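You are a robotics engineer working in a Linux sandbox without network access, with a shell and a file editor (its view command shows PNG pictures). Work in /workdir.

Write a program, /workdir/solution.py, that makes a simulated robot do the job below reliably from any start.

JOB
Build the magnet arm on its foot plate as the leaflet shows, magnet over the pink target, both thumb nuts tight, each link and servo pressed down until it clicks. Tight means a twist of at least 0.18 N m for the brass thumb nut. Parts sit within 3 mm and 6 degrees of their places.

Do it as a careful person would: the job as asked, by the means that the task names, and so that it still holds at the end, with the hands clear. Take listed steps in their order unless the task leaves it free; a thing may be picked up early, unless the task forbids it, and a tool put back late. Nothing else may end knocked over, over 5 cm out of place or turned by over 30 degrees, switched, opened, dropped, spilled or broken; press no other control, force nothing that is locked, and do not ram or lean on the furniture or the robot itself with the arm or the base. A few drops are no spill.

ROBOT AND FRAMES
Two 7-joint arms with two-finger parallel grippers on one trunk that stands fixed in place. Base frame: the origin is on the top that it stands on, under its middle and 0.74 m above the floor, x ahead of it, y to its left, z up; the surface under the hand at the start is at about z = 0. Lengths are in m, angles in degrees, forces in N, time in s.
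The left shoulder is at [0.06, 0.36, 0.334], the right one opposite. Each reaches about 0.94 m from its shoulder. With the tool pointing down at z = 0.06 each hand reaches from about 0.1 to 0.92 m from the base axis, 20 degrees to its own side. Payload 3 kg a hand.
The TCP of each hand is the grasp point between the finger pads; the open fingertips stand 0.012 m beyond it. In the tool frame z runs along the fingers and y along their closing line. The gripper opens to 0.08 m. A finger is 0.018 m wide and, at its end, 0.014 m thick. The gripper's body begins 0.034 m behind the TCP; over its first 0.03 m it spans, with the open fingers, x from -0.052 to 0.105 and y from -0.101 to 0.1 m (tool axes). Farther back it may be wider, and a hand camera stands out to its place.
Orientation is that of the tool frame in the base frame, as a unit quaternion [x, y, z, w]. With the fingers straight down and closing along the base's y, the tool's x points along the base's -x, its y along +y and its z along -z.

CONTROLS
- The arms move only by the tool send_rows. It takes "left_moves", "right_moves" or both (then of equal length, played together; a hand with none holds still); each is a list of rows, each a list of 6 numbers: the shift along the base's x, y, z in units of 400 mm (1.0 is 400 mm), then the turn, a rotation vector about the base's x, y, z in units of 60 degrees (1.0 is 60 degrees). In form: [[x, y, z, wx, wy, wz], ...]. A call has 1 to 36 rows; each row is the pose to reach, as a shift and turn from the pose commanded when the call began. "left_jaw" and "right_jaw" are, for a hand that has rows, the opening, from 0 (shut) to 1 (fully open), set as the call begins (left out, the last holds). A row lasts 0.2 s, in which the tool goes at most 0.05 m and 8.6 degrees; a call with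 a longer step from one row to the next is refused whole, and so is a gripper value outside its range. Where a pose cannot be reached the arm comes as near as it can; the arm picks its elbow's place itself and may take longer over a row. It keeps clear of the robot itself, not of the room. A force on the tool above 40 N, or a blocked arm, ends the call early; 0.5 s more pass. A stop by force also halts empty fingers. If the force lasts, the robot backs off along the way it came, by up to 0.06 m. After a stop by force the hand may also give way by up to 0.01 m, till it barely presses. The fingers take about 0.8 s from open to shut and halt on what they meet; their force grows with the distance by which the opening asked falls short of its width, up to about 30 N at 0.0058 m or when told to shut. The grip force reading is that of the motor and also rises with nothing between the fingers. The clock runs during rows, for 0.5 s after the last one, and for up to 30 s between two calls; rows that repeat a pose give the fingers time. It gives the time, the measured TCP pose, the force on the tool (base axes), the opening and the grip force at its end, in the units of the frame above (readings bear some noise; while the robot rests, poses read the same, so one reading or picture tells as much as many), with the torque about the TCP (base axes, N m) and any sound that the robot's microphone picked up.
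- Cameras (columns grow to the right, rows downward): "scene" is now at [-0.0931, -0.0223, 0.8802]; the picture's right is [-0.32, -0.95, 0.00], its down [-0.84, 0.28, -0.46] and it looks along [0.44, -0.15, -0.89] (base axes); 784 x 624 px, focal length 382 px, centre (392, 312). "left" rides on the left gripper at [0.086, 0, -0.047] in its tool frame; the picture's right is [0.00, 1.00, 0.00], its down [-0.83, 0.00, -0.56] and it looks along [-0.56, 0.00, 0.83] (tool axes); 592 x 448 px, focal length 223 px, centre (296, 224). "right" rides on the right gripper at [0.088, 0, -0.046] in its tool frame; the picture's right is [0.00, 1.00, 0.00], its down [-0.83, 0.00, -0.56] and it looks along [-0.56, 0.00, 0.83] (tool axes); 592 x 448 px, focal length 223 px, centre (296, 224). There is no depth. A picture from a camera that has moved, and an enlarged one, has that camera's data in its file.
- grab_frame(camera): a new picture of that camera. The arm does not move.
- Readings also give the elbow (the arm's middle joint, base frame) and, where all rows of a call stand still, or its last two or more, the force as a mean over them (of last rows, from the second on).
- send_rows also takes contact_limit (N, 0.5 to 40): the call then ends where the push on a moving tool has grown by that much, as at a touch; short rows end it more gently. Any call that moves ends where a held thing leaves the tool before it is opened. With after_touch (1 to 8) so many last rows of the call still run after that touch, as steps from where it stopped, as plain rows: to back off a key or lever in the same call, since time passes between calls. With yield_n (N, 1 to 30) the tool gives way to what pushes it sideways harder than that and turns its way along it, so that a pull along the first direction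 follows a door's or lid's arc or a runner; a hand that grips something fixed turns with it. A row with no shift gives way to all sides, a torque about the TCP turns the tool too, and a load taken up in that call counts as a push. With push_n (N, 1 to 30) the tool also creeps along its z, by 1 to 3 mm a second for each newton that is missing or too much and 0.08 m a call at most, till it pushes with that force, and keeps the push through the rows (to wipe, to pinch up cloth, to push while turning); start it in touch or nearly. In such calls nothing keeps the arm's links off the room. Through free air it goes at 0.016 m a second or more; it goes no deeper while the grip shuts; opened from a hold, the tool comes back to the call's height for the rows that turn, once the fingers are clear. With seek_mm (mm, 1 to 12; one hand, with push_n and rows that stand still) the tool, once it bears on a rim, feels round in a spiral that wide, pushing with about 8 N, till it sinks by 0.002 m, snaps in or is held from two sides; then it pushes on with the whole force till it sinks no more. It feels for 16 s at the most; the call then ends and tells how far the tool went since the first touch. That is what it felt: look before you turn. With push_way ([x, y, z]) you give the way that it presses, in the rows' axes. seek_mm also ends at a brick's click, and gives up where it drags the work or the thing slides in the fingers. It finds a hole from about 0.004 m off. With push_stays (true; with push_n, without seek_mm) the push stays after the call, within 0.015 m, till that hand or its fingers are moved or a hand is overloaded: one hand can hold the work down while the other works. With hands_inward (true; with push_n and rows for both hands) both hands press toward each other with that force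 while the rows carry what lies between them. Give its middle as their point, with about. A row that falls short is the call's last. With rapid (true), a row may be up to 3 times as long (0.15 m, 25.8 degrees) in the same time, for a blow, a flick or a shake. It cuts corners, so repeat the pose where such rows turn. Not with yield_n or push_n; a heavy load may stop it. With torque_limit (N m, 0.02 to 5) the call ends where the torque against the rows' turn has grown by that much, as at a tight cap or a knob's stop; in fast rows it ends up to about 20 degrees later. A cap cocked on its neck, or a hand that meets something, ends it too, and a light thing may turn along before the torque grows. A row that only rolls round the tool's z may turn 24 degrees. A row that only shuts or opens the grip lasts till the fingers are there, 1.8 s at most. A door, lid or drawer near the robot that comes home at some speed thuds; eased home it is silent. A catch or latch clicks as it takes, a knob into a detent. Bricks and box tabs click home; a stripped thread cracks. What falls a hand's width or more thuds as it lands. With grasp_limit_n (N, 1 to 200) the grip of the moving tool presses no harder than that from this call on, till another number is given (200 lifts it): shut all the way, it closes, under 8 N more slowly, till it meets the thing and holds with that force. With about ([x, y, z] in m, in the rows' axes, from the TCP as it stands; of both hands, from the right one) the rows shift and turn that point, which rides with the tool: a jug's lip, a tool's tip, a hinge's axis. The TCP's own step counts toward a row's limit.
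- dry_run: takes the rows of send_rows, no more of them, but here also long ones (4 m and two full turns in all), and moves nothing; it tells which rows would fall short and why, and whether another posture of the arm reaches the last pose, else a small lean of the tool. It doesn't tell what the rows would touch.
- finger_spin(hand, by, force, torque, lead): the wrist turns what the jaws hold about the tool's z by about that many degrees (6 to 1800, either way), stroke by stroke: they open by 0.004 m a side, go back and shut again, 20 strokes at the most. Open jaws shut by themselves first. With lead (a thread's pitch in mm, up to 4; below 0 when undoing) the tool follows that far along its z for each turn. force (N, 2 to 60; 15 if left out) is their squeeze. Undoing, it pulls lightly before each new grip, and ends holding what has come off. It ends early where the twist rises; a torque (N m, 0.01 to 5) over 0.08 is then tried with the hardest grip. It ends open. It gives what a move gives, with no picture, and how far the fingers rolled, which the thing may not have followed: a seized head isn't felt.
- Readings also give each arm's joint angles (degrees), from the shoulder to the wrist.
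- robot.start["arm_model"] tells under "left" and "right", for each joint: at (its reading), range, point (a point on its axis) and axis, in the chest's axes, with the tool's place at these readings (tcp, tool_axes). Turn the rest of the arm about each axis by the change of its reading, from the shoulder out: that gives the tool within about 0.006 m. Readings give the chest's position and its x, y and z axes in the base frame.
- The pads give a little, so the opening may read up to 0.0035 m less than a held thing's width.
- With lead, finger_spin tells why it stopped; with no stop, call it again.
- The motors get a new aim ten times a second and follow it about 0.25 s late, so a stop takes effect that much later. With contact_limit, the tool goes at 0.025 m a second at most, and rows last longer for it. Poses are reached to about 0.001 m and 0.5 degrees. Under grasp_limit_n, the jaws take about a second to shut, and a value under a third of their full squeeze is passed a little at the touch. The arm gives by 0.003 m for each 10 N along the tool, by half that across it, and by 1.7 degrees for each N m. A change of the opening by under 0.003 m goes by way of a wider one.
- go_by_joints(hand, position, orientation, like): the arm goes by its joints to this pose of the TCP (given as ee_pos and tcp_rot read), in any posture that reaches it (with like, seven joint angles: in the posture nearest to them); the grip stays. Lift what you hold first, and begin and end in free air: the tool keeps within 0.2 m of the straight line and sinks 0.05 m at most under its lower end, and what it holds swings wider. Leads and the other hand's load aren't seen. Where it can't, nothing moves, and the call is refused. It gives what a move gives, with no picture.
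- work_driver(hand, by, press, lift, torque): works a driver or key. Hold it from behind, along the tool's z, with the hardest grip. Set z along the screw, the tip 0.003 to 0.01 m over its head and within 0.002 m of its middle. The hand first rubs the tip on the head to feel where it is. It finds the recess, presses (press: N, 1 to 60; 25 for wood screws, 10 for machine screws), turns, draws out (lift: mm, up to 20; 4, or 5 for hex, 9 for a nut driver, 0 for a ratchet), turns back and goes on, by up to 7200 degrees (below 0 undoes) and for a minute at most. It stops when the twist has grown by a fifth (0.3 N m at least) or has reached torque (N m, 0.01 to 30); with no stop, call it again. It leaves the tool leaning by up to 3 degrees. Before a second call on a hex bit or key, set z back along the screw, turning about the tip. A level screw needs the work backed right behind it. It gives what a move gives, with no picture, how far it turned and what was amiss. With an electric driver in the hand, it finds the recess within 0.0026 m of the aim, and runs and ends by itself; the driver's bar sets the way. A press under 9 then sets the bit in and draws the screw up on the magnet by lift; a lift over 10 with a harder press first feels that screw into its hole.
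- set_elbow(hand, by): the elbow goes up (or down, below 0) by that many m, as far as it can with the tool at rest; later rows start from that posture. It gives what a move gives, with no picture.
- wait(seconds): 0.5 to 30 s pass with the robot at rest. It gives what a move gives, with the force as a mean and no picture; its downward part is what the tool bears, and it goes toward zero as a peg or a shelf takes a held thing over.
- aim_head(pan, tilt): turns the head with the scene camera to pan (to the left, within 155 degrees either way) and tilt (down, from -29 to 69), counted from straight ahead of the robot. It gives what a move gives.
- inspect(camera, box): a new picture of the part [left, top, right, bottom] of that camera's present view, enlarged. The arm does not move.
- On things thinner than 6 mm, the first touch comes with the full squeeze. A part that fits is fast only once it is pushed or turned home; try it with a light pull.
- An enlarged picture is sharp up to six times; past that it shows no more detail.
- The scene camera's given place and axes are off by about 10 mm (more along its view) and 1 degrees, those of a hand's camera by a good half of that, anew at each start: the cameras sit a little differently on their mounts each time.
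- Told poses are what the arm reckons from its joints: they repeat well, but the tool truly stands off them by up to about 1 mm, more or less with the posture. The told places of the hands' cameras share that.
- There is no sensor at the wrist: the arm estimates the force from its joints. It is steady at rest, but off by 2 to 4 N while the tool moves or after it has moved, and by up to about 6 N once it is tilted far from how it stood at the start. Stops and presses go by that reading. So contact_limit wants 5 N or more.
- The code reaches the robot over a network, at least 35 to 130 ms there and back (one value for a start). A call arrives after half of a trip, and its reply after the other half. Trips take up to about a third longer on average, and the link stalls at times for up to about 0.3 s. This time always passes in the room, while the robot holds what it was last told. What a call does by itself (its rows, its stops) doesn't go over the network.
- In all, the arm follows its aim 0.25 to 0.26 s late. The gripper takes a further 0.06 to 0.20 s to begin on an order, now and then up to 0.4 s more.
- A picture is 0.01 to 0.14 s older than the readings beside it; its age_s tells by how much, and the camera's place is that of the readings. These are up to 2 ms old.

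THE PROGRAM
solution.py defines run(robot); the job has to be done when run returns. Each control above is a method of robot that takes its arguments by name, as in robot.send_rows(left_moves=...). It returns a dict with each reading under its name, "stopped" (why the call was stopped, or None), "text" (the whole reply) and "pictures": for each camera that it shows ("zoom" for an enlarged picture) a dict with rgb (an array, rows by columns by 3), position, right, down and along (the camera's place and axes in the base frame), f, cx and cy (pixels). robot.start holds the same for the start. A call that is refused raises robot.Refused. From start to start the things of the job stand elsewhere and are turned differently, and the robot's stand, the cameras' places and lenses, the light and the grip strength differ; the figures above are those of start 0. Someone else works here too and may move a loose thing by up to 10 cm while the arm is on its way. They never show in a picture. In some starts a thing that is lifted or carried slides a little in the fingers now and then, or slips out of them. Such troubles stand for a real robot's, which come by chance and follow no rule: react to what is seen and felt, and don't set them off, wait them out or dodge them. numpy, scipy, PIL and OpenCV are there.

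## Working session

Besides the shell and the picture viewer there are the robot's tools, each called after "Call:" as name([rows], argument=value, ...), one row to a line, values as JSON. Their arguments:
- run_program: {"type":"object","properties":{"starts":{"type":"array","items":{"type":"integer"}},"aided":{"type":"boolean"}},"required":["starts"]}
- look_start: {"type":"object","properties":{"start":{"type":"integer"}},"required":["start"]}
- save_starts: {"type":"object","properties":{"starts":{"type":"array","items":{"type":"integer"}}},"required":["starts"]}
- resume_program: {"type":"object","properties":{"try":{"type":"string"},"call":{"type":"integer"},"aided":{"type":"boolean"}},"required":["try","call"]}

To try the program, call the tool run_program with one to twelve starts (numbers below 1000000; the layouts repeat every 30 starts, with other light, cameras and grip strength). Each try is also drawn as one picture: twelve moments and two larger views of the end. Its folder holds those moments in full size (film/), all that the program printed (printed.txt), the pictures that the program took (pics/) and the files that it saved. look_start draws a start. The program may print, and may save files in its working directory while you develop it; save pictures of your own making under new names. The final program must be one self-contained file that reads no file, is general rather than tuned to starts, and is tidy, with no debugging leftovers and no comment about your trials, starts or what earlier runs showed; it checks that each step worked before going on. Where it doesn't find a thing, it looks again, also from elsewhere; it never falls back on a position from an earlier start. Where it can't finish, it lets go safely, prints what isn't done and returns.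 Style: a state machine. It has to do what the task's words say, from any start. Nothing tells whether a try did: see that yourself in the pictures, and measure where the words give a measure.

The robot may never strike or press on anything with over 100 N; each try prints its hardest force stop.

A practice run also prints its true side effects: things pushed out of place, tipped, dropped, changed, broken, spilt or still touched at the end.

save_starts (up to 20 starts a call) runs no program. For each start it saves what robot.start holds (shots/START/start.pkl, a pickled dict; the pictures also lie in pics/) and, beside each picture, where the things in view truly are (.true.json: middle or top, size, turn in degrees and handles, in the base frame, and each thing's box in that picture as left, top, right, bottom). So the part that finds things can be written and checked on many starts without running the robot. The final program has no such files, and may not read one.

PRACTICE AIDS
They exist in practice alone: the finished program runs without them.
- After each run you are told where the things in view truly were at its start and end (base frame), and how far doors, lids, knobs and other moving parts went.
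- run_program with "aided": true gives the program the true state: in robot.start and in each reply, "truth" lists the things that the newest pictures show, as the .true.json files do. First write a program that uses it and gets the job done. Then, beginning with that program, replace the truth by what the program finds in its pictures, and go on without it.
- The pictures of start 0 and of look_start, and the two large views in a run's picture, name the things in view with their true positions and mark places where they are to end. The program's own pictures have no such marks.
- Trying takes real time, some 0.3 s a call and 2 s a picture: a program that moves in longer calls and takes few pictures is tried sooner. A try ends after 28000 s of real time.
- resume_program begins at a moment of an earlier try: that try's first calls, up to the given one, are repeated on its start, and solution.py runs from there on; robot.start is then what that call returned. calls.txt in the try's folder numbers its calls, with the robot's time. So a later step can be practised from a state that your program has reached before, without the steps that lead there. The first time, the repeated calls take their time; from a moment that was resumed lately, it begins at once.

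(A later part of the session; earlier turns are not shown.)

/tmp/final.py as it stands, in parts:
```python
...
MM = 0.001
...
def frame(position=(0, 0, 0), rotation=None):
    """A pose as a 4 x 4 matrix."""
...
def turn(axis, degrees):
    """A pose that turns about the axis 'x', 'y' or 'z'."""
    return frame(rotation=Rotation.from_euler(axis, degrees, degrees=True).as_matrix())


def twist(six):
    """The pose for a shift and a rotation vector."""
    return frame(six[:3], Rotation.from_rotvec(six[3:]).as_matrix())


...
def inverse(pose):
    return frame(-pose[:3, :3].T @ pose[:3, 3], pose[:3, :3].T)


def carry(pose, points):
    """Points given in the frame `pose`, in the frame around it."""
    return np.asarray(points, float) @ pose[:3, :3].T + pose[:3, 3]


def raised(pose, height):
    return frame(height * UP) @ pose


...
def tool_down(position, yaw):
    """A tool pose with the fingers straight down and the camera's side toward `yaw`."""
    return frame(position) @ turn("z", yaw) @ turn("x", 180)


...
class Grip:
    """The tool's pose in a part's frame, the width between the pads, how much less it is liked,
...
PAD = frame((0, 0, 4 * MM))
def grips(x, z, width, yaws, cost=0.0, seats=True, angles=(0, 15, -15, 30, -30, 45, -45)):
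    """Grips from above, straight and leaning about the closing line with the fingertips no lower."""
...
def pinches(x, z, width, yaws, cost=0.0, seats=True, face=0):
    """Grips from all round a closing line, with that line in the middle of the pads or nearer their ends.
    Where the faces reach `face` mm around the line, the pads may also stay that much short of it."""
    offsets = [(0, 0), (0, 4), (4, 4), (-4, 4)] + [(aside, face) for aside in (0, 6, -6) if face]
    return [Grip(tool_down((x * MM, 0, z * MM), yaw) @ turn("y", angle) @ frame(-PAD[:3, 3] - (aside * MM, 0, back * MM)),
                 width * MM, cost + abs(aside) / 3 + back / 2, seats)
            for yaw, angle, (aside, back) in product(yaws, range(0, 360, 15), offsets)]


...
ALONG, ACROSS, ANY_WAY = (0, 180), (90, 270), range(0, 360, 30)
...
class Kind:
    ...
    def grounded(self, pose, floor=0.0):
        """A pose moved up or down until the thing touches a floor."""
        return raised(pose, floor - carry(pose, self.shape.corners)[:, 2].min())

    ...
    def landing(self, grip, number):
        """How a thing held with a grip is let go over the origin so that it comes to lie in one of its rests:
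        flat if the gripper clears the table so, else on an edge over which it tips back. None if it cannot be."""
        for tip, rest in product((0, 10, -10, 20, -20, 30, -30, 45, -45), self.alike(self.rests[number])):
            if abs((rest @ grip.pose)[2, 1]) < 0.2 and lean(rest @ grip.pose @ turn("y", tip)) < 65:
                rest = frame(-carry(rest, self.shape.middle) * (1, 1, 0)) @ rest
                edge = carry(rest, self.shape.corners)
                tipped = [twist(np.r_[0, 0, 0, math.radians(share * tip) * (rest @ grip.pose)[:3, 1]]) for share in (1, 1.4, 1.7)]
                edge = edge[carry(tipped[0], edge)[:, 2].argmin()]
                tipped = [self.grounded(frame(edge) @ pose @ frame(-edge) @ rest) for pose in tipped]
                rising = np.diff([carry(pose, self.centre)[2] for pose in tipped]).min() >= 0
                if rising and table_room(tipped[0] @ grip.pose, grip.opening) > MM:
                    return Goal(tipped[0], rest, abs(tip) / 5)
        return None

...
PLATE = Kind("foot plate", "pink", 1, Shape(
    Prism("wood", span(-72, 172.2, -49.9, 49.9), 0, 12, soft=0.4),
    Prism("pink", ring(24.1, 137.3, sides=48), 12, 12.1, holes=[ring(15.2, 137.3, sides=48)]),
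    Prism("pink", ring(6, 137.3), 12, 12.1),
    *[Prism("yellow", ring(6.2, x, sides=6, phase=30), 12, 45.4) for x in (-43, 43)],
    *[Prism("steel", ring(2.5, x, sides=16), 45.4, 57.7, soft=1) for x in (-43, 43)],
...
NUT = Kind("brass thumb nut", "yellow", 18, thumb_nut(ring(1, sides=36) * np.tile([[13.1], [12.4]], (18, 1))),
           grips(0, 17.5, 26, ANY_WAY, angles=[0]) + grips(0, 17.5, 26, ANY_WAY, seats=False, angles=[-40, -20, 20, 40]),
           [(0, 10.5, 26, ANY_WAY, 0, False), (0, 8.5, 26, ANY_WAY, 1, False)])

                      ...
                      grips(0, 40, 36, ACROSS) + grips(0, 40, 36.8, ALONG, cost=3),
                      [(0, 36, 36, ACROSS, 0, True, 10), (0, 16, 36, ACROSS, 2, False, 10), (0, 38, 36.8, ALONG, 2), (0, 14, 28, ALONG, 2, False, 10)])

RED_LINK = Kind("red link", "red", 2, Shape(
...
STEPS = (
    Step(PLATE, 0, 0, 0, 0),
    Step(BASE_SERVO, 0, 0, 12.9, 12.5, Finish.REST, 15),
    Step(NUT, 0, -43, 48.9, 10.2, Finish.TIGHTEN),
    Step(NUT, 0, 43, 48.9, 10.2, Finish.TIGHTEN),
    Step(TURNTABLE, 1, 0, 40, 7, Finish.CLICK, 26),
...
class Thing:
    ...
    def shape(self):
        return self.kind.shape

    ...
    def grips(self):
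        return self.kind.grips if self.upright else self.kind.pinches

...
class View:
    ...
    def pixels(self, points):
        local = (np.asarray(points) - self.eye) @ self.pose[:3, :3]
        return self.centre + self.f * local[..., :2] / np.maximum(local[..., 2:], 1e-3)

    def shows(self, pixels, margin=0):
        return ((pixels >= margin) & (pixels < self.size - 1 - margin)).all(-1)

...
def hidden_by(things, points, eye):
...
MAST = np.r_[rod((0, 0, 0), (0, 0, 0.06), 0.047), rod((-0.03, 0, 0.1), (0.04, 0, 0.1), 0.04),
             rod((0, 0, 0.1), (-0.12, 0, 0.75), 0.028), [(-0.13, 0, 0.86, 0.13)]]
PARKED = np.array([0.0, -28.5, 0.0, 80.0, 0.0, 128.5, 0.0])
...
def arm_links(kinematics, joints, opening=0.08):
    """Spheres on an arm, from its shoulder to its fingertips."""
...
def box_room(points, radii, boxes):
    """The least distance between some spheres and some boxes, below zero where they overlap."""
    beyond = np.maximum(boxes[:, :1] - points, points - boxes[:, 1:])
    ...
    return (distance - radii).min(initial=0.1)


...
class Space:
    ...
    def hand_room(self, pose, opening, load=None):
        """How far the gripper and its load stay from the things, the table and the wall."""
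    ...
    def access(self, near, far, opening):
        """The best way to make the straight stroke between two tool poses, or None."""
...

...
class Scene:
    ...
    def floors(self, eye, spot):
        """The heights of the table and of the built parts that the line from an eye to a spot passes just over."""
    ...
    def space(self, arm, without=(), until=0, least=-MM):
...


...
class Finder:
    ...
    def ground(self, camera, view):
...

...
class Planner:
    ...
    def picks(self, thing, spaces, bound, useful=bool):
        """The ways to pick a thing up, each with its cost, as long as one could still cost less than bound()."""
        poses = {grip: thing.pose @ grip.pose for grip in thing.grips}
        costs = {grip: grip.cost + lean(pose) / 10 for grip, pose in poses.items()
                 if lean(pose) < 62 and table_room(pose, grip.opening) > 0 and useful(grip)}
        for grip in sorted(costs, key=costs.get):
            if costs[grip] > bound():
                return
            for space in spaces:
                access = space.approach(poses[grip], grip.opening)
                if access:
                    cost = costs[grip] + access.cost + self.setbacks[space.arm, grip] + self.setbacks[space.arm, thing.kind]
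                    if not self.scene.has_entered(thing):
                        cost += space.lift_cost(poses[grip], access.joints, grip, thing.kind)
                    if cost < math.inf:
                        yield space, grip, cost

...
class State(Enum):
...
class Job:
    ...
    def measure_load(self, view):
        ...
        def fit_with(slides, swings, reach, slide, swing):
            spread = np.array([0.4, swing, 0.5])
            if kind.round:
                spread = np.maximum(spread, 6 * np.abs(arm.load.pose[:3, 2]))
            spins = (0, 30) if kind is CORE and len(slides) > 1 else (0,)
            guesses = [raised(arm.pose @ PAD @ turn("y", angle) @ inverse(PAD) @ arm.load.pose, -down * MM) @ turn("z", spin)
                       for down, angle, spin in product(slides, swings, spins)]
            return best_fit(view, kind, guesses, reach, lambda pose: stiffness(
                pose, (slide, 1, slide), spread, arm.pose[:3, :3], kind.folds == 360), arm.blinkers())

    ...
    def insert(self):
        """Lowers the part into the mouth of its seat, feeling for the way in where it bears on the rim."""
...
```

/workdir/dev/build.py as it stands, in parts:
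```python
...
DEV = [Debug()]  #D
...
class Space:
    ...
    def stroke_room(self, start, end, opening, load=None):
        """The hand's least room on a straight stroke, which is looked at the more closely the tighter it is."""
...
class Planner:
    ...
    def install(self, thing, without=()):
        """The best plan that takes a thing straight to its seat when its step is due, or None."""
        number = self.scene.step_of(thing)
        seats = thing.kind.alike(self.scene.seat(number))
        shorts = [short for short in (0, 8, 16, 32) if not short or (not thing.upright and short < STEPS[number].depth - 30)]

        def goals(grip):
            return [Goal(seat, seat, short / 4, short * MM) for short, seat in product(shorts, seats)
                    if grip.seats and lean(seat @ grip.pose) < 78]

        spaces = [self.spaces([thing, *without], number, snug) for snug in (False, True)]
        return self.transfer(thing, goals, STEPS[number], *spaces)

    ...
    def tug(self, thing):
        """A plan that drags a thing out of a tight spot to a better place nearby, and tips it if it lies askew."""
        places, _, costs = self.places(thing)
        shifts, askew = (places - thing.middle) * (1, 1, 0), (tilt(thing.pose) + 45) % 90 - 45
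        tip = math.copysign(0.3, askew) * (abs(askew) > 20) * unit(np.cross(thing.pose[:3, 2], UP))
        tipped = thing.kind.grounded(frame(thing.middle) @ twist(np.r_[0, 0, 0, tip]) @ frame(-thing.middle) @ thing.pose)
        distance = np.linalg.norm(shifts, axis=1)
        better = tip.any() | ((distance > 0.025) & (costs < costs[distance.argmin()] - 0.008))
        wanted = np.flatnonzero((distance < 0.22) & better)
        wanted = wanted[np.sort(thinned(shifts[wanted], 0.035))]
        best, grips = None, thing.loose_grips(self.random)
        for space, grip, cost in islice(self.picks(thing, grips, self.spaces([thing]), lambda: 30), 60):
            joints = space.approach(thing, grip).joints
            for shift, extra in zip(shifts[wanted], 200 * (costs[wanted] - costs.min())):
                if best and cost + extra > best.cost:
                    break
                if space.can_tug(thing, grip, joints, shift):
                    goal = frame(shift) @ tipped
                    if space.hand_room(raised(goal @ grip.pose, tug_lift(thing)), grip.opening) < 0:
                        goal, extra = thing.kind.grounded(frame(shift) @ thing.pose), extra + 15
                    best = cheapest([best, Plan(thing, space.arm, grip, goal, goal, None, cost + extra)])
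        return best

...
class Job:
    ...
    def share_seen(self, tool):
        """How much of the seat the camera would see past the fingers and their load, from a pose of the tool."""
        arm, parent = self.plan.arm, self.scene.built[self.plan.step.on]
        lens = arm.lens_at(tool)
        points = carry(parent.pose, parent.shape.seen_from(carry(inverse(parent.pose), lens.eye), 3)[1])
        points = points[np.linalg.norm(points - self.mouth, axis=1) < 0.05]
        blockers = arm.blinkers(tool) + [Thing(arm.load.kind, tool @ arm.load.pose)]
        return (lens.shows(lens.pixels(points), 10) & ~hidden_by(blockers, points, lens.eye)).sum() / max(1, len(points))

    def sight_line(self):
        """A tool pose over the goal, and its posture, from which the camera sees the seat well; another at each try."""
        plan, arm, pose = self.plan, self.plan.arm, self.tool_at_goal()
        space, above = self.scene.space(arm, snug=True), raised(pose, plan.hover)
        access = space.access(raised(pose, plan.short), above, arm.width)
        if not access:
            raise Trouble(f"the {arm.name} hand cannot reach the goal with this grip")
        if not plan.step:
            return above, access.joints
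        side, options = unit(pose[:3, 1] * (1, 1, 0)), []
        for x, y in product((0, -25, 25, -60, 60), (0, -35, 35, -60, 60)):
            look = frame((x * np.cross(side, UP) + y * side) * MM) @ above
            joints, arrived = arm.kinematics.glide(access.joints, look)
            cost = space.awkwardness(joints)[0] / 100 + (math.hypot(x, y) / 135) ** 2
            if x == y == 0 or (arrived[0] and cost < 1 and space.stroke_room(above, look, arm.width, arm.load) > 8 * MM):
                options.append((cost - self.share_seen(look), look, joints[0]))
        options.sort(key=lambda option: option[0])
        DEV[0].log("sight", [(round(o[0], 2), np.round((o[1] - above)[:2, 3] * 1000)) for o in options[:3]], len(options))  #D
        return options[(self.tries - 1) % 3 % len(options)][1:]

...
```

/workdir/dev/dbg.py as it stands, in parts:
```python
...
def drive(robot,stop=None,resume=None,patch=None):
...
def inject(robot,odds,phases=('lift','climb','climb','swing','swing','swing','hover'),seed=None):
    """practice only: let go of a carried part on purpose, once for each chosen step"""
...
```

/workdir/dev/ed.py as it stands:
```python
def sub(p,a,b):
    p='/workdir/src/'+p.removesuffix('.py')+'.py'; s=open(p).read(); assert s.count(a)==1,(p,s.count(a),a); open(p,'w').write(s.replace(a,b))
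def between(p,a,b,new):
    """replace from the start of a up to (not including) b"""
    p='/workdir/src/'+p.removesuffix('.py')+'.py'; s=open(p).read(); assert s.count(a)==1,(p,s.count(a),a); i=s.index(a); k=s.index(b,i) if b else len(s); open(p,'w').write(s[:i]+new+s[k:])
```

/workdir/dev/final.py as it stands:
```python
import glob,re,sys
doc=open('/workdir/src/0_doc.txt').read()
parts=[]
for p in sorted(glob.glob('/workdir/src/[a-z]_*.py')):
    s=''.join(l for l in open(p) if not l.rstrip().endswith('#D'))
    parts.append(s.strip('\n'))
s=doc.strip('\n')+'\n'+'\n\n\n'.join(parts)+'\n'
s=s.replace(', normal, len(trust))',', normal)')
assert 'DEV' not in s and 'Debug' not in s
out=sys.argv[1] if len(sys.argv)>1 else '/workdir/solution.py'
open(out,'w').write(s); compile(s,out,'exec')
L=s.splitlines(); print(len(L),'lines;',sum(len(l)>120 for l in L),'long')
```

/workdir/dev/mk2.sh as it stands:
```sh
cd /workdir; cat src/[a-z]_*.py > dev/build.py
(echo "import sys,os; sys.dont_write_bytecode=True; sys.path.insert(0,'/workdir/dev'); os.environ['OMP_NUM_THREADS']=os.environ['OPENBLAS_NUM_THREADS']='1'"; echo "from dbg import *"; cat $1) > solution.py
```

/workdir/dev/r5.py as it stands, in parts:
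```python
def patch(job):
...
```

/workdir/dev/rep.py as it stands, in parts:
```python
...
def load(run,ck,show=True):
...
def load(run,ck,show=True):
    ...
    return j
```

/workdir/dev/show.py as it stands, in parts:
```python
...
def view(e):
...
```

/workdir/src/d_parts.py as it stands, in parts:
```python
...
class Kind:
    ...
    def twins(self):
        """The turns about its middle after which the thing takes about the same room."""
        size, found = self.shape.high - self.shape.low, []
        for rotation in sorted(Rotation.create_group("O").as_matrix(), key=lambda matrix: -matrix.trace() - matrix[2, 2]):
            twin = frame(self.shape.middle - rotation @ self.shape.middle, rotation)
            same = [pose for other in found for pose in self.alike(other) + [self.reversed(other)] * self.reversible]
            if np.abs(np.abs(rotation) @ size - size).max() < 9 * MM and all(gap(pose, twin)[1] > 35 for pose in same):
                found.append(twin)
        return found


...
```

```bash
cd /workdir; cat src/g_rig.py; sed -n 80,90p src/h_space.py; sed -n 170,195p src/h_space.py; sed -n 250,275p src/h_space.py; sed -n 82,88p src/i_finding.py; sed -n 184,212p src/j_scene.py
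```

```text
# ---------------------------------------------------------------- the robot's controls

class Trouble(Exception):
    """Something did not go as planned; the state machine looks again and decides anew."""


class Mishap(Trouble):
    """Trouble that is not the plan's fault: a thing was moved, or it slipped."""


class Refusal(Trouble):
    """The robot would not make a move, and nothing has moved."""


class Rig:
    """The robot's calls, with its newest readings."""

    def __init__(self, robot):
        self.robot, self.readings, self.clicks, self.loosened = robot, robot.start, 0, False
        chest = frame(robot.start["chest position"], np.array(robot.start["chest axes"]).T)
        self.arms = [Arm(self, hand, chest) for hand in SIDES]
        self.head = Head(self, "scene")
        self.feet = np.concatenate([arm_foot(arm.kinematics) for arm in self.arms])

    def call(self, control, **arguments):
        try:
            reply = getattr(self.robot, control)(**arguments)
        except self.robot.Refused as refusal:
            DEV[0].call(control, arguments, None)  #D
            raise Refusal(f"{control} was refused: {refusal}") from None
        DEV[0].call(control, arguments, reply)  #D
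        if "clock" in reply:
            self.readings = reply
        heard = " ".join(line for line in reply["text"].splitlines() if line.startswith("heard"))
        self.clicks += "snap" in heard or "click" in heard
        self.loosened |= "pop" in heard
        return reply

    def body(self):
        return np.concatenate([MAST, self.feet] + [arm_links(arm.kinematics, arm.joints, arm.width) for arm in self.arms])

    def other(self, arm):
        return next(other for other in self.arms if other is not arm)


class Camera:
    """A camera, with the correction that its told pose needs."""

    def __init__(self, rig, name):
        self.rig, self.name, self.correction, self.load = rig, name, np.eye(4), None
        self.lens = View(rig.readings["pictures"][name])

    def told(self):
        return self.lens.told

    def blinkers(self):
        """What rides along with the camera and hides things from it."""
        return []

    def look(self, points=None, margin=0.0):
        """A new picture, enlarged on some points if given."""
        if points is None:
            return View(self.rig.call("grab_frame", camera=self.name)["pictures"][self.name], self.correction)
        self.lens.pose = self.told() @ self.correction
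        box = [int(round(edge)) for edge in self.lens.box_around(points, margin)]
        return View(self.rig.call("inspect", camera=self.name, box=box)["pictures"]["zoom"], self.correction)


class Head(Camera):
    def aim(self, pan, tilt):
        self.rig.call("aim_head", pan=pan, tilt=tilt)
        self.lens = self.look()


@dataclass
class Load:
    """What a hand holds: its kind, its pose in the tool frame and its width between the pads."""
    kind: Kind
    pose: np.ndarray
    width: float


class Arm(Camera):
    """One arm with its gripper and camera. `trail` holds the postures that it came by, the latest first."""

    def __init__(self, rig, hand, chest):
        super().__init__(rig, hand)
        self.kinematics = Kinematics(rig.readings["arm_model"][hand], chest)
        self.mount = inverse(self.pose) @ self.lens.told
        self.trail = []

    def read(self, name):
        return np.array(self.rig.readings[f"{self.name}_{name}"])

    @property
    def pose(self):
        return frame(self.read("ee_pos"), Rotation.from_quat(self.read("tcp_rot")).as_matrix())

    @property
    def joints(self):
        return self.read("joint angles")

    @property
    def width(self):
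        return float(self.read("grip_width"))

    @property
    def parked(self):
        return np.abs(self.joints - PARKED).max() < 12

    @property
    def held(self):
        return Thing(self.load.kind, self.pose @ self.load.pose)

    def told(self):
        return self.pose @ self.mount

    def lens_at(self, tool):
        """The camera as it would stand at a pose of the tool."""
        self.lens.pose = tool @ self.mount @ self.correction
        return self.lens

    def blinkers(self, pose=None):
        return [Thing(Kind("fingers", "black", 2, Fingers(self.width)), self.pose if pose is None else pose)]

    def move(self, control, **arguments):
        """Runs a control that moves the arm, and tells why it was stopped, if it was."""
        if not self.trail or np.abs(self.joints - self.trail[0]).max() > 3:
            self.trail = [self.joints] + self.trail[:15]
        stopped = self.rig.call(control, **arguments)["stopped"] or ""
        if self.load and ("left the tool" in stopped or self.width < self.load.width - 4 * MM):
            kind, self.load = self.load.kind, None
            raise Mishap(f"the {kind.name} slipped out of the {self.name} hand")
        return stopped

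    def moves(self, rows):
        """Rows of shifts (m) and rotation vectors (radians) in the base's axes, as the robot takes them."""
        return {f"{self.name}_moves": (np.array(rows) / np.repeat([0.4, math.pi / 3], 3)).tolist()}

    def can_reach(self, pose):
        rows = np.linspace(0, 1, 5)[1:, None] * self.way_to(pose)
        return "fall short" not in self.rig.call("dry_run", **self.moves(rows))["text"]

    def rows(self, rows, jaw=None, **options):
        options.update(self.moves(rows))
        if jaw is not None:
            options[f"{self.name}_jaw"] = float(np.clip(jaw / 0.08, 0, 1))
        return self.move("send_rows", **options)

    def stay(self, count, **options):
        return self.rows(np.zeros((count, 6)), **options)

    def jaws(self, width):
        self.stay(1, jaw=width)

    def way_to(self, pose):
        here = self.pose
        return np.r_[pose[:3, 3] - here[:3, 3], Rotation.from_matrix(pose[:3, :3] @ here[:3, :3].T).as_rotvec()]

    def shift(self, way, speed=0.15, **options):
        """Goes straight by a shift and turn."""
        way = np.r_[way, 0, 0, 0][:6]
        count = max(1, math.ceil(np.linalg.norm(way[:3]) / (0.2 * speed)), math.ceil(np.linalg.norm(way[3:]) / 0.14))
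        pieces = math.ceil(count / 36)
        shares = np.linspace(0, 1 / pieces, math.ceil(count / pieces) + 1)[1:]
        for _ in range(pieces):
            stopped = self.rows(shares[:, None] * way, **options)
            if stopped:
                break
        return stopped

    def glide(self, pose, speed=0.15):
        """Goes straight through free air to a pose."""
        stopped = self.shift(self.way_to(pose), speed)
        distance, angle = gap(self.pose, pose)
        if stopped or distance > 0.012 or angle > 5:
            raise Trouble(f"the {self.name} hand did not get through: {stopped}")

    def trim(self, pose, point):
        """Nudges the tool until it is turned as at `pose` and a point that rides with it stands over its place."""
        for _ in range(4):
            way = np.r_[(carry(pose, point) - carry(self.pose, point)) * (1, 1, 0), 0, 0, self.way_to(pose)[5]]
            if np.linalg.norm(way[:2]) < 0.3 * MM and abs(way[5]) < 0.005:
                break
            self.shift(0.6 * way)

    def wrist_room(self):
        """How far the wrist can freely roll clockwise and anticlockwise, in degrees."""
        kinematics, wrist = self.kinematics, self.joints[6]
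        room = np.array([kinematics.high[6] - wrist, wrist - kinematics.low[6]]) - 45
        return room if kinematics.axis[6] @ kinematics.tool[:3, 2] > 0 else room[::-1]

    def roll(self, degrees, per_row=23.5, sink=0.0, **options):
        """Rolls the tool clockwise about its fingers, after a small step along them."""
        along = self.pose[:3, 2]
        angles = np.radians(np.linspace(0, degrees, 1 + math.ceil(abs(degrees) / per_row)))
        return self.rows([np.r_[sink * along, angle * along] for angle in angles[0 if sink else 1:]], **options)

    def swing(self, joints, pose):
        """Goes by the joints to a posture."""
        stopped = self.move("go_by_joints", hand=self.name, position=pose[:3, 3].tolist(), like=joints.tolist(),
                            orientation=Rotation.from_matrix(pose[:3, :3]).as_quat().tolist())
        if stopped:
            raise Trouble(f"the {self.name} arm was stopped: {stopped}")


        near = np.einsum("ij,ij->i", apart, apart) < (0.24 + self.spheres[:, 3]) ** 2
        balls = self.spheres[near]
        room = min(room, gripper_room(pose, opening, balls))
        if load:
            shape, place = load.kind.shape, pose @ load.pose
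            room = min(room, carry(place, shape.corners)[:, 2].min(), box_room(
                carry(inverse(place), balls[:, :3]), balls[:, 3] - self.slack[near], np.array([[shape.low, shape.high]])))
        return room

    def stroke_room(self, start, end, opening, load=None):
        """The hand's least room on a straight stroke, which is looked at the more closely the tighter it is."""
    def way_is_clear(self, start, end, tight_ends=(0, -1)):
        """Whether the joint-wise straight way between two postures has room. Near its tight ends less will do."""
        joints = np.linspace(start, end, 5 + int((np.abs(end - start) * JOINT_WEIGHTS).max() / 2))
        poses, arm_room = self.kinematics.chain(joints)[2], self.arm_room(joints)
        for_arm, for_hand = np.full(len(joints), 0.008), np.full(len(joints), 0.02)
        for k in tight_ends:
            gain = 0.2 * np.linalg.norm((poses - poses[k])[:, :3] * (0.04, 0.04, 0.04, 1), axis=(1, 2))
            for_arm = np.minimum(for_arm, min(-0.009, arm_room[k] - 0.004 if k == 0 else 0) + gain)
            for_hand = np.minimum(for_hand, min(0.003, self.hand_room(poses[k], self.arm.width, self.arm.load) - MM) + gain)
        return (arm_room > for_arm).all() and all(
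            self.hand_room(poses[k], self.arm.width, self.arm.load) > for_hand[k] for k in np.argsort(-for_hand))

    def climb(self, pose, height, opening, load):
        """The corners of a clear way from a pose up by some height, if need be with a step aside first; or None."""
        asides = [far * turn("z", yaw)[:3, 0] + 0.02 * UP
                  for far in (0.04, 0.09) for yaw in (180, 135, 225, 90, 270, 45, 315, 0)]
        for aside in [np.zeros(3), -0.05 * pose[:3, 2]] + asides:
            foot = frame(aside) @ pose
            corners = [foot] * int(aside.any()) + [raised(foot, height)]
            start = frame(0.008 * unit(corners[0][:3, 3] - pose[:3, 3])) @ pose
            if all(self.stroke_room(*stroke, opening, load) > self.least + MM for stroke in pairwise([start] + corners)):
                return corners
        return None

    def lift_cost(self, pose, joints, grip, kind):
        """How awkward it is to take a gripped thing up and out; infinite if the hand has no way."""
                yield up[1:], [end], down[::-1]
        trees = [[(corners, [posture]) for corners, posture in exits] for exits in (ups, downs)]
        random, kinematics = np.random.default_rng(0), self.kinematics
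        for posture in self.arm.trail:
            if self.hand_room(kinematics.pose(posture), self.arm.width, self.arm.load) > 0.003:
                self.grow(trees[0], posture, (0, -1))
        for count in range(400):
            target = random.dirichlet((1, 1, 1)) @ (self.arm.joints, joints, PARKED) + random.normal(0, 10 + count / 10, 7)
            target = np.clip(target, kinematics.low + 10, kinematics.high - 10)
            (up, outward), (down, inward) = (self.grow(tree, target) for tree in trees)
            if self.way_is_clear(outward[-1], inward[-1]):
                yield up[1:], self.shortened(outward + inward[::-1]), down[::-1]

    def follow(self, up, postures, down):
        """Goes along a way, and tells False if the arm has left it so far that it has to be planned anew."""
        arm = self.arm
        for pose in up:
            arm.glide(pose)
        for joints in postures:
            if not self.way_is_clear(arm.joints, joints):
                return False
            hops = np.linspace(arm.joints, joints, 1 + math.ceil(max(np.abs(joints - arm.joints)[:6].max(), 1) / 45))[1:]
            poses = self.kinematics.chain(hops)[2]
            if joints is postures[-1]:
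                poses[-1] = down[0]
            for hop, pose in zip(hops, poses):
        wood = np.median(self.tone[self.free & (self.Y < max(0.4, self.Y[self.free.any(0)][0] + 0.2))], 0)
        for limits in ((0.9, 0.07, 0.1), (0.35, 0.04, 0.06), (0.2, 0.03, 0.035)):
            bare = (self.free & (np.abs(self.tone - wood) < limits).all(-1))[::5, ::5, None].astype(np.float32)
            sums = np.dstack([self.tone[::5, ::5] * bare, bare])
            sums = cv2.GaussianBlur(sums, (0, 0), 3.5) + 0.05 * cv2.GaussianBlur(sums, (0, 0), 12) + 1e-4 * sums.mean((0, 1))
            wood = cv2.resize(sums[..., :3] / sums[..., 3:], self.seen.shape[::-1])
        light, red, yellow = np.moveaxis(self.tone - wood, -1, 0)
    def rests(self, kind, ground, patch):
        """The ways in which a thing that shows as a patch may be lying."""
        if kind not in self.scene.fallen:
            return [np.eye(4)]
        return [raised(rest, floor) for floor in self.scene.floors(ground.view.eye, patch.mean(0)) for rest in kind.rests]

    def identify(self, camera, ground, kind, looks):
        """An enlarged picture of a thing of a kind that a ground shows, and its fit there; or None.
        `looks` is the kind as it appears from afar."""
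        blockers, options = self.known(camera) if kind is CORE_IN_BLOCK else self.blockers(camera, None), []
        least = 0.0 if kind in (PLATE, CORE, CORE_IN_BLOCK) else 0.3
        for patch in ground.patches(looks, self.scene.built if kind in self.scene.fallen else [])[:6]:
            guesses = [sorted(ground.guesses(looks, rest, patch), key=lambda guess: -guess[0])
                       for rest in self.rests(kind, ground, patch)]
            top = max((found[0][0] for found in guesses if found), default=-1)
            if top > least:
                options.append((top, [pose for found in guesses for value, pose in found[:14] if value > top - 0.25]))
        for top, poses in sorted(options, key=lambda option: -option[0])[:3]:
            view = camera.look(np.concatenate([carry(pose, looks.shape.corners) for pose in poses]), 0.01)
            fit = resting_fit(view, kind, poses, 0.008 if kind is PLATE else 0.006, blockers,
                              kind in self.scene.fallen, 500)
            paint = ground.agreement(*ground.silhouette(looks.shape, fit.pose))
            spill = ground.spill(Thing(looks, fit.pose))
            DEV[0].found(camera, view, looks, fit, top=top, paint=paint, spill=spill, guesses=len(poses))  #D
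            plain = fit.score - spill > 0.7 and fit.count > 120 and paint > 0.15
            if fit.score - spill > 0.47 and fit.count > 70 and (kind is PLATE or plain or paint > max(least, top - 0.3)):
                return view, fit
        return None
```

```bash
cd /workdir; cp -r src /tmp/src_bak_036; cat > /tmp/e.py <<'EOF'
import sys; sys.path.insert(0,'/workdir/dev')
from ed import *
sub('d_parts','''    return [Grip(tool_down((x * MM, 0, z * MM), yaw) @ turn("y", angle) @ frame(-PAD[:3, 3] - (aside * MM, 0, back * MM)),
''','''    line = np.array([x, 0, z]) * MM
    return [Grip(tool_down(line, yaw) @ turn("y", angle) @ frame(-PAD[:3, 3] - (aside * MM, 0, back * MM)),
''')
sub('d_parts','''                edge = carry(rest, self.shape.corners)
                tipped = [twist(np.r_[0, 0, 0, math.radians(share * tip) * (rest @ grip.pose)[:3, 1]]) for share in (1, 1.4, 1.7)]
''','''                edge, hinge = carry(rest, self.shape.corners), (rest @ grip.pose)[:3, 1]
                tipped = [twist(np.r_[0, 0, 0, math.radians(share * tip) * hinge]) for share in (1, 1.4, 1.7)]
''')
sub('d_parts','''        for rotation in sorted(Rotation.create_group("O").as_matrix(), key=lambda matrix: -matrix.trace() - matrix[2, 2]):
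''','''        rotations = Rotation.create_group("O").as_matrix()
        for rotation in sorted(rotations, key=lambda matrix: -matrix.trace() - matrix[2, 2]):
''')
sub('d_parts','''angles=[0]) + grips(0, 17.5, 26, ANY_WAY, seats=False,''','''angles=[0])
           + grips(0, 17.5, 26, ANY_WAY, seats=False,''')
sub('d_parts','''False, 10), (0, 38, 36.8, ALONG, 2), (0, 14''','''False, 10),
                       (0, 38, 36.8, ALONG, 2), (0, 14''')
sub('g_rig','''        return np.concatenate([MAST, self.feet] + [arm_links(arm.kinematics, arm.joints, arm.width) for arm in self.arms])
''','''        links = [arm_links(arm.kinematics, arm.joints, arm.width) for arm in self.arms]
        return np.concatenate([MAST, self.feet] + links)
''')
sub('h_space','''            room = min(room, carry(place, shape.corners)[:, 2].min(), box_room(
                carry(inverse(place), balls[:, :3]), balls[:, 3] - self.slack[near], np.array([[shape.low, shape.high]])))
''','''            centres, radii = carry(inverse(place), balls[:, :3]), balls[:, 3] - self.slack[near]
            room = min(room, carry(place, shape.corners)[:, 2].min(),
                       box_room(centres, radii, np.array([[shape.low, shape.high]])))
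''')
sub('h_space','''            for_hand = np.minimum(for_hand, min(0.003, self.hand_room(poses[k], self.arm.width, self.arm.load) - MM) + gain)
''','''            hand_room = self.hand_room(poses[k], self.arm.width, self.arm.load)
            for_hand = np.minimum(for_hand, min(0.003, hand_room - MM) + gain)
''')
sub('h_space','''            if all(self.stroke_room(*stroke, opening, load) > self.least + MM for stroke in pairwise([start] + corners)):
''','''            strokes = pairwise([start] + corners)
            if all(self.stroke_room(*stroke, opening, load) > self.least + MM for stroke in strokes):
''')
sub('h_space','''            target = random.dirichlet((1, 1, 1)) @ (self.arm.joints, joints, PARKED) + random.normal(0, 10 + count / 10, 7)
            target = np.clip(target, kinematics.low + 10, kinematics.high - 10)
''','''            target = random.dirichlet((1, 1, 1)) @ (self.arm.joints, joints, PARKED)
            target = np.clip(target + random.normal(0, 10 + count / 10, 7), kinematics.low + 10, kinematics.high - 10)
''')
sub('h_space','''            hops = np.linspace(arm.joints, joints, 1 + math.ceil(max(np.abs(joints - arm.joints)[:6].max(), 1) / 45))[1:]
''','''            widest = max(np.abs(joints - arm.joints)[:6].max(), 1)
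            hops = np.linspace(arm.joints, joints, 1 + math.ceil(widest / 45))[1:]
''')
sub('i_finding','''            sums = cv2.GaussianBlur(sums, (0, 0), 3.5) + 0.05 * cv2.GaussianBlur(sums, (0, 0), 12) + 1e-4 * sums.mean((0, 1))
''','''            near, far = (cv2.GaussianBlur(sums, (0, 0), blur) for blur in (3.5, 12))
            sums = near + 0.05 * far + 1e-4 * sums.mean((0, 1))
''')
sub('j_scene','''        return [raised(rest, floor) for floor in self.scene.floors(ground.view.eye, patch.mean(0)) for rest in kind.rests]
''','''        floors = self.scene.floors(ground.view.eye, patch.mean(0))
        return [raised(rest, floor) for floor in floors for rest in kind.rests]
''')
sub('j_scene','''            if fit.score - spill > 0.47 and fit.count > 70 and (kind is PLATE or plain or paint > max(least, top - 0.3)):
''','''            painted = kind is PLATE or paint > max(least, top - 0.3)
            if plain or (painted and fit.score - spill > 0.47 and fit.count > 70):
''')
sub('k_planner','''                    cost = costs[grip] + access.cost + self.setbacks[space.arm, grip] + self.setbacks[space.arm, thing.kind]
''','''                    setbacks = self.setbacks[space.arm, grip] + self.setbacks[space.arm, thing.kind]
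                    cost = costs[grip] + access.cost + setbacks
''')
sub('k_planner','''        shorts = [short for short in (0, 8, 16, 32) if not short or (not thing.upright and short < STEPS[number].depth - 30)]
''','''        shorts = [0] + [short for short in (8, 16, 32) if not thing.upright and short < STEPS[number].depth - 30]
''')
sub('k_planner','''        tipped = thing.kind.grounded(frame(thing.middle) @ twist(np.r_[0, 0, 0, tip]) @ frame(-thing.middle) @ thing.pose)
''','''        tipping = frame(thing.middle) @ twist(np.r_[0, 0, 0, tip]) @ frame(-thing.middle)
        tipped = thing.kind.grounded(tipping @ thing.pose)
''')
sub('l_job','''        return (lens.shows(lens.pixels(points), 10) & ~hidden_by(blockers, points, lens.eye)).sum() / max(1, len(points))
''','''        seen = lens.shows(lens.pixels(points), 10) & ~hidden_by(blockers, points, lens.eye)
        return seen.sum() / max(1, len(points))
''')
sub('l_job','''            if x == y == 0 or (arrived[0] and cost < 1 and space.stroke_room(above, look, arm.width, arm.load) > 8 * MM):
''','''            within_reach = arrived[0] and cost < 1
            if x == y == 0 or (within_reach and space.stroke_room(above, look, arm.width, arm.load) > 8 * MM):
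''')
sub('l_job','''            guesses = [raised(arm.pose @ PAD @ turn("y", angle) @ inverse(PAD) @ arm.load.pose, -down * MM) @ turn("z", spin)
                       for down, angle, spin in product(slides, swings, spins)]
''','''            swung = [arm.pose @ PAD @ turn("y", angle) @ inverse(PAD) @ arm.load.pose for angle in swings]
            guesses = [raised(pose, -down * MM) @ turn("z", spin) for down, pose, spin in product(slides, swung, spins)]
''')
EOF
python -B - < /tmp/e.py; grep -n '.\{121,\}' src/[a-z]_*.py | grep -v '#D$' | cut -c1-200; sed -n 78,96p src/i_finding.py
cat > dev/r3.py <<'EOF'
def run(robot):
    inject(robot,{0:.04,9:1.0,10:.4,11:.6})
    drive(robot,stop=lambda job,state: (state is State.RECOVER and job.effort[job.due]>15) or DEV[0].r['clock']>1650)
EOF
sh dev/mk2.sh dev/r3.py; python -B dev/final.py /tmp/final.py; cd /tmp; python -B -c "import final"
```

```text
        table = (self.X[:, None] > -0.04) & (self.X[:, None] < 0.72) & (self.Y > wall + 0.005)
        self.free = self.seen & table & ~grown(self.behind(known), 2)
        if self.free.sum() < 500:
            raise Trouble("the picture shows too little of the table")
        wood = np.median(self.tone[self.free & (self.Y < max(0.4, self.Y[self.free.any(0)][0] + 0.2))], 0)
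        for limits in ((0.9, 0.07, 0.1), (0.35, 0.04, 0.06), (0.2, 0.03, 0.035)):
            bare = (self.free & (np.abs(self.tone - wood) < limits).all(-1))[::5, ::5, None].astype(np.float32)
            sums = np.dstack([self.tone[::5, ::5] * bare, bare])
            near, far = (cv2.GaussianBlur(sums, (0, 0), blur) for blur in (3.5, 12))
            sums = near + 0.05 * far + 1e-4 * sums.mean((0, 1))
            wood = cv2.resize(sums[..., :3] / sums[..., 3:], self.seen.shape[::-1])
        light, red, yellow = np.moveaxis(self.tone - wood, -1, 0)
        pale = ramp(-0.6 * red - yellow, 0.03, 0.11) * ramp(-red, 0.4, 0.25) * ramp(red, 0.15, 0.05)
        black = ramp(-light, 0.45, 0.8) * ramp(np.abs(red), 0.5, 0.3) * ramp(yellow, 0.5, 0.25)
        glare = ramp(light, 0.05, 0.2) * ramp(-red, 0.05, 0.1) * ramp(yellow, -0.08, 0.0)
        paints = {
            "black": black,
            "grey": pale * ramp(-light, 1.2, 0.8),
            "white": pale,
2887 lines; 0 long
```

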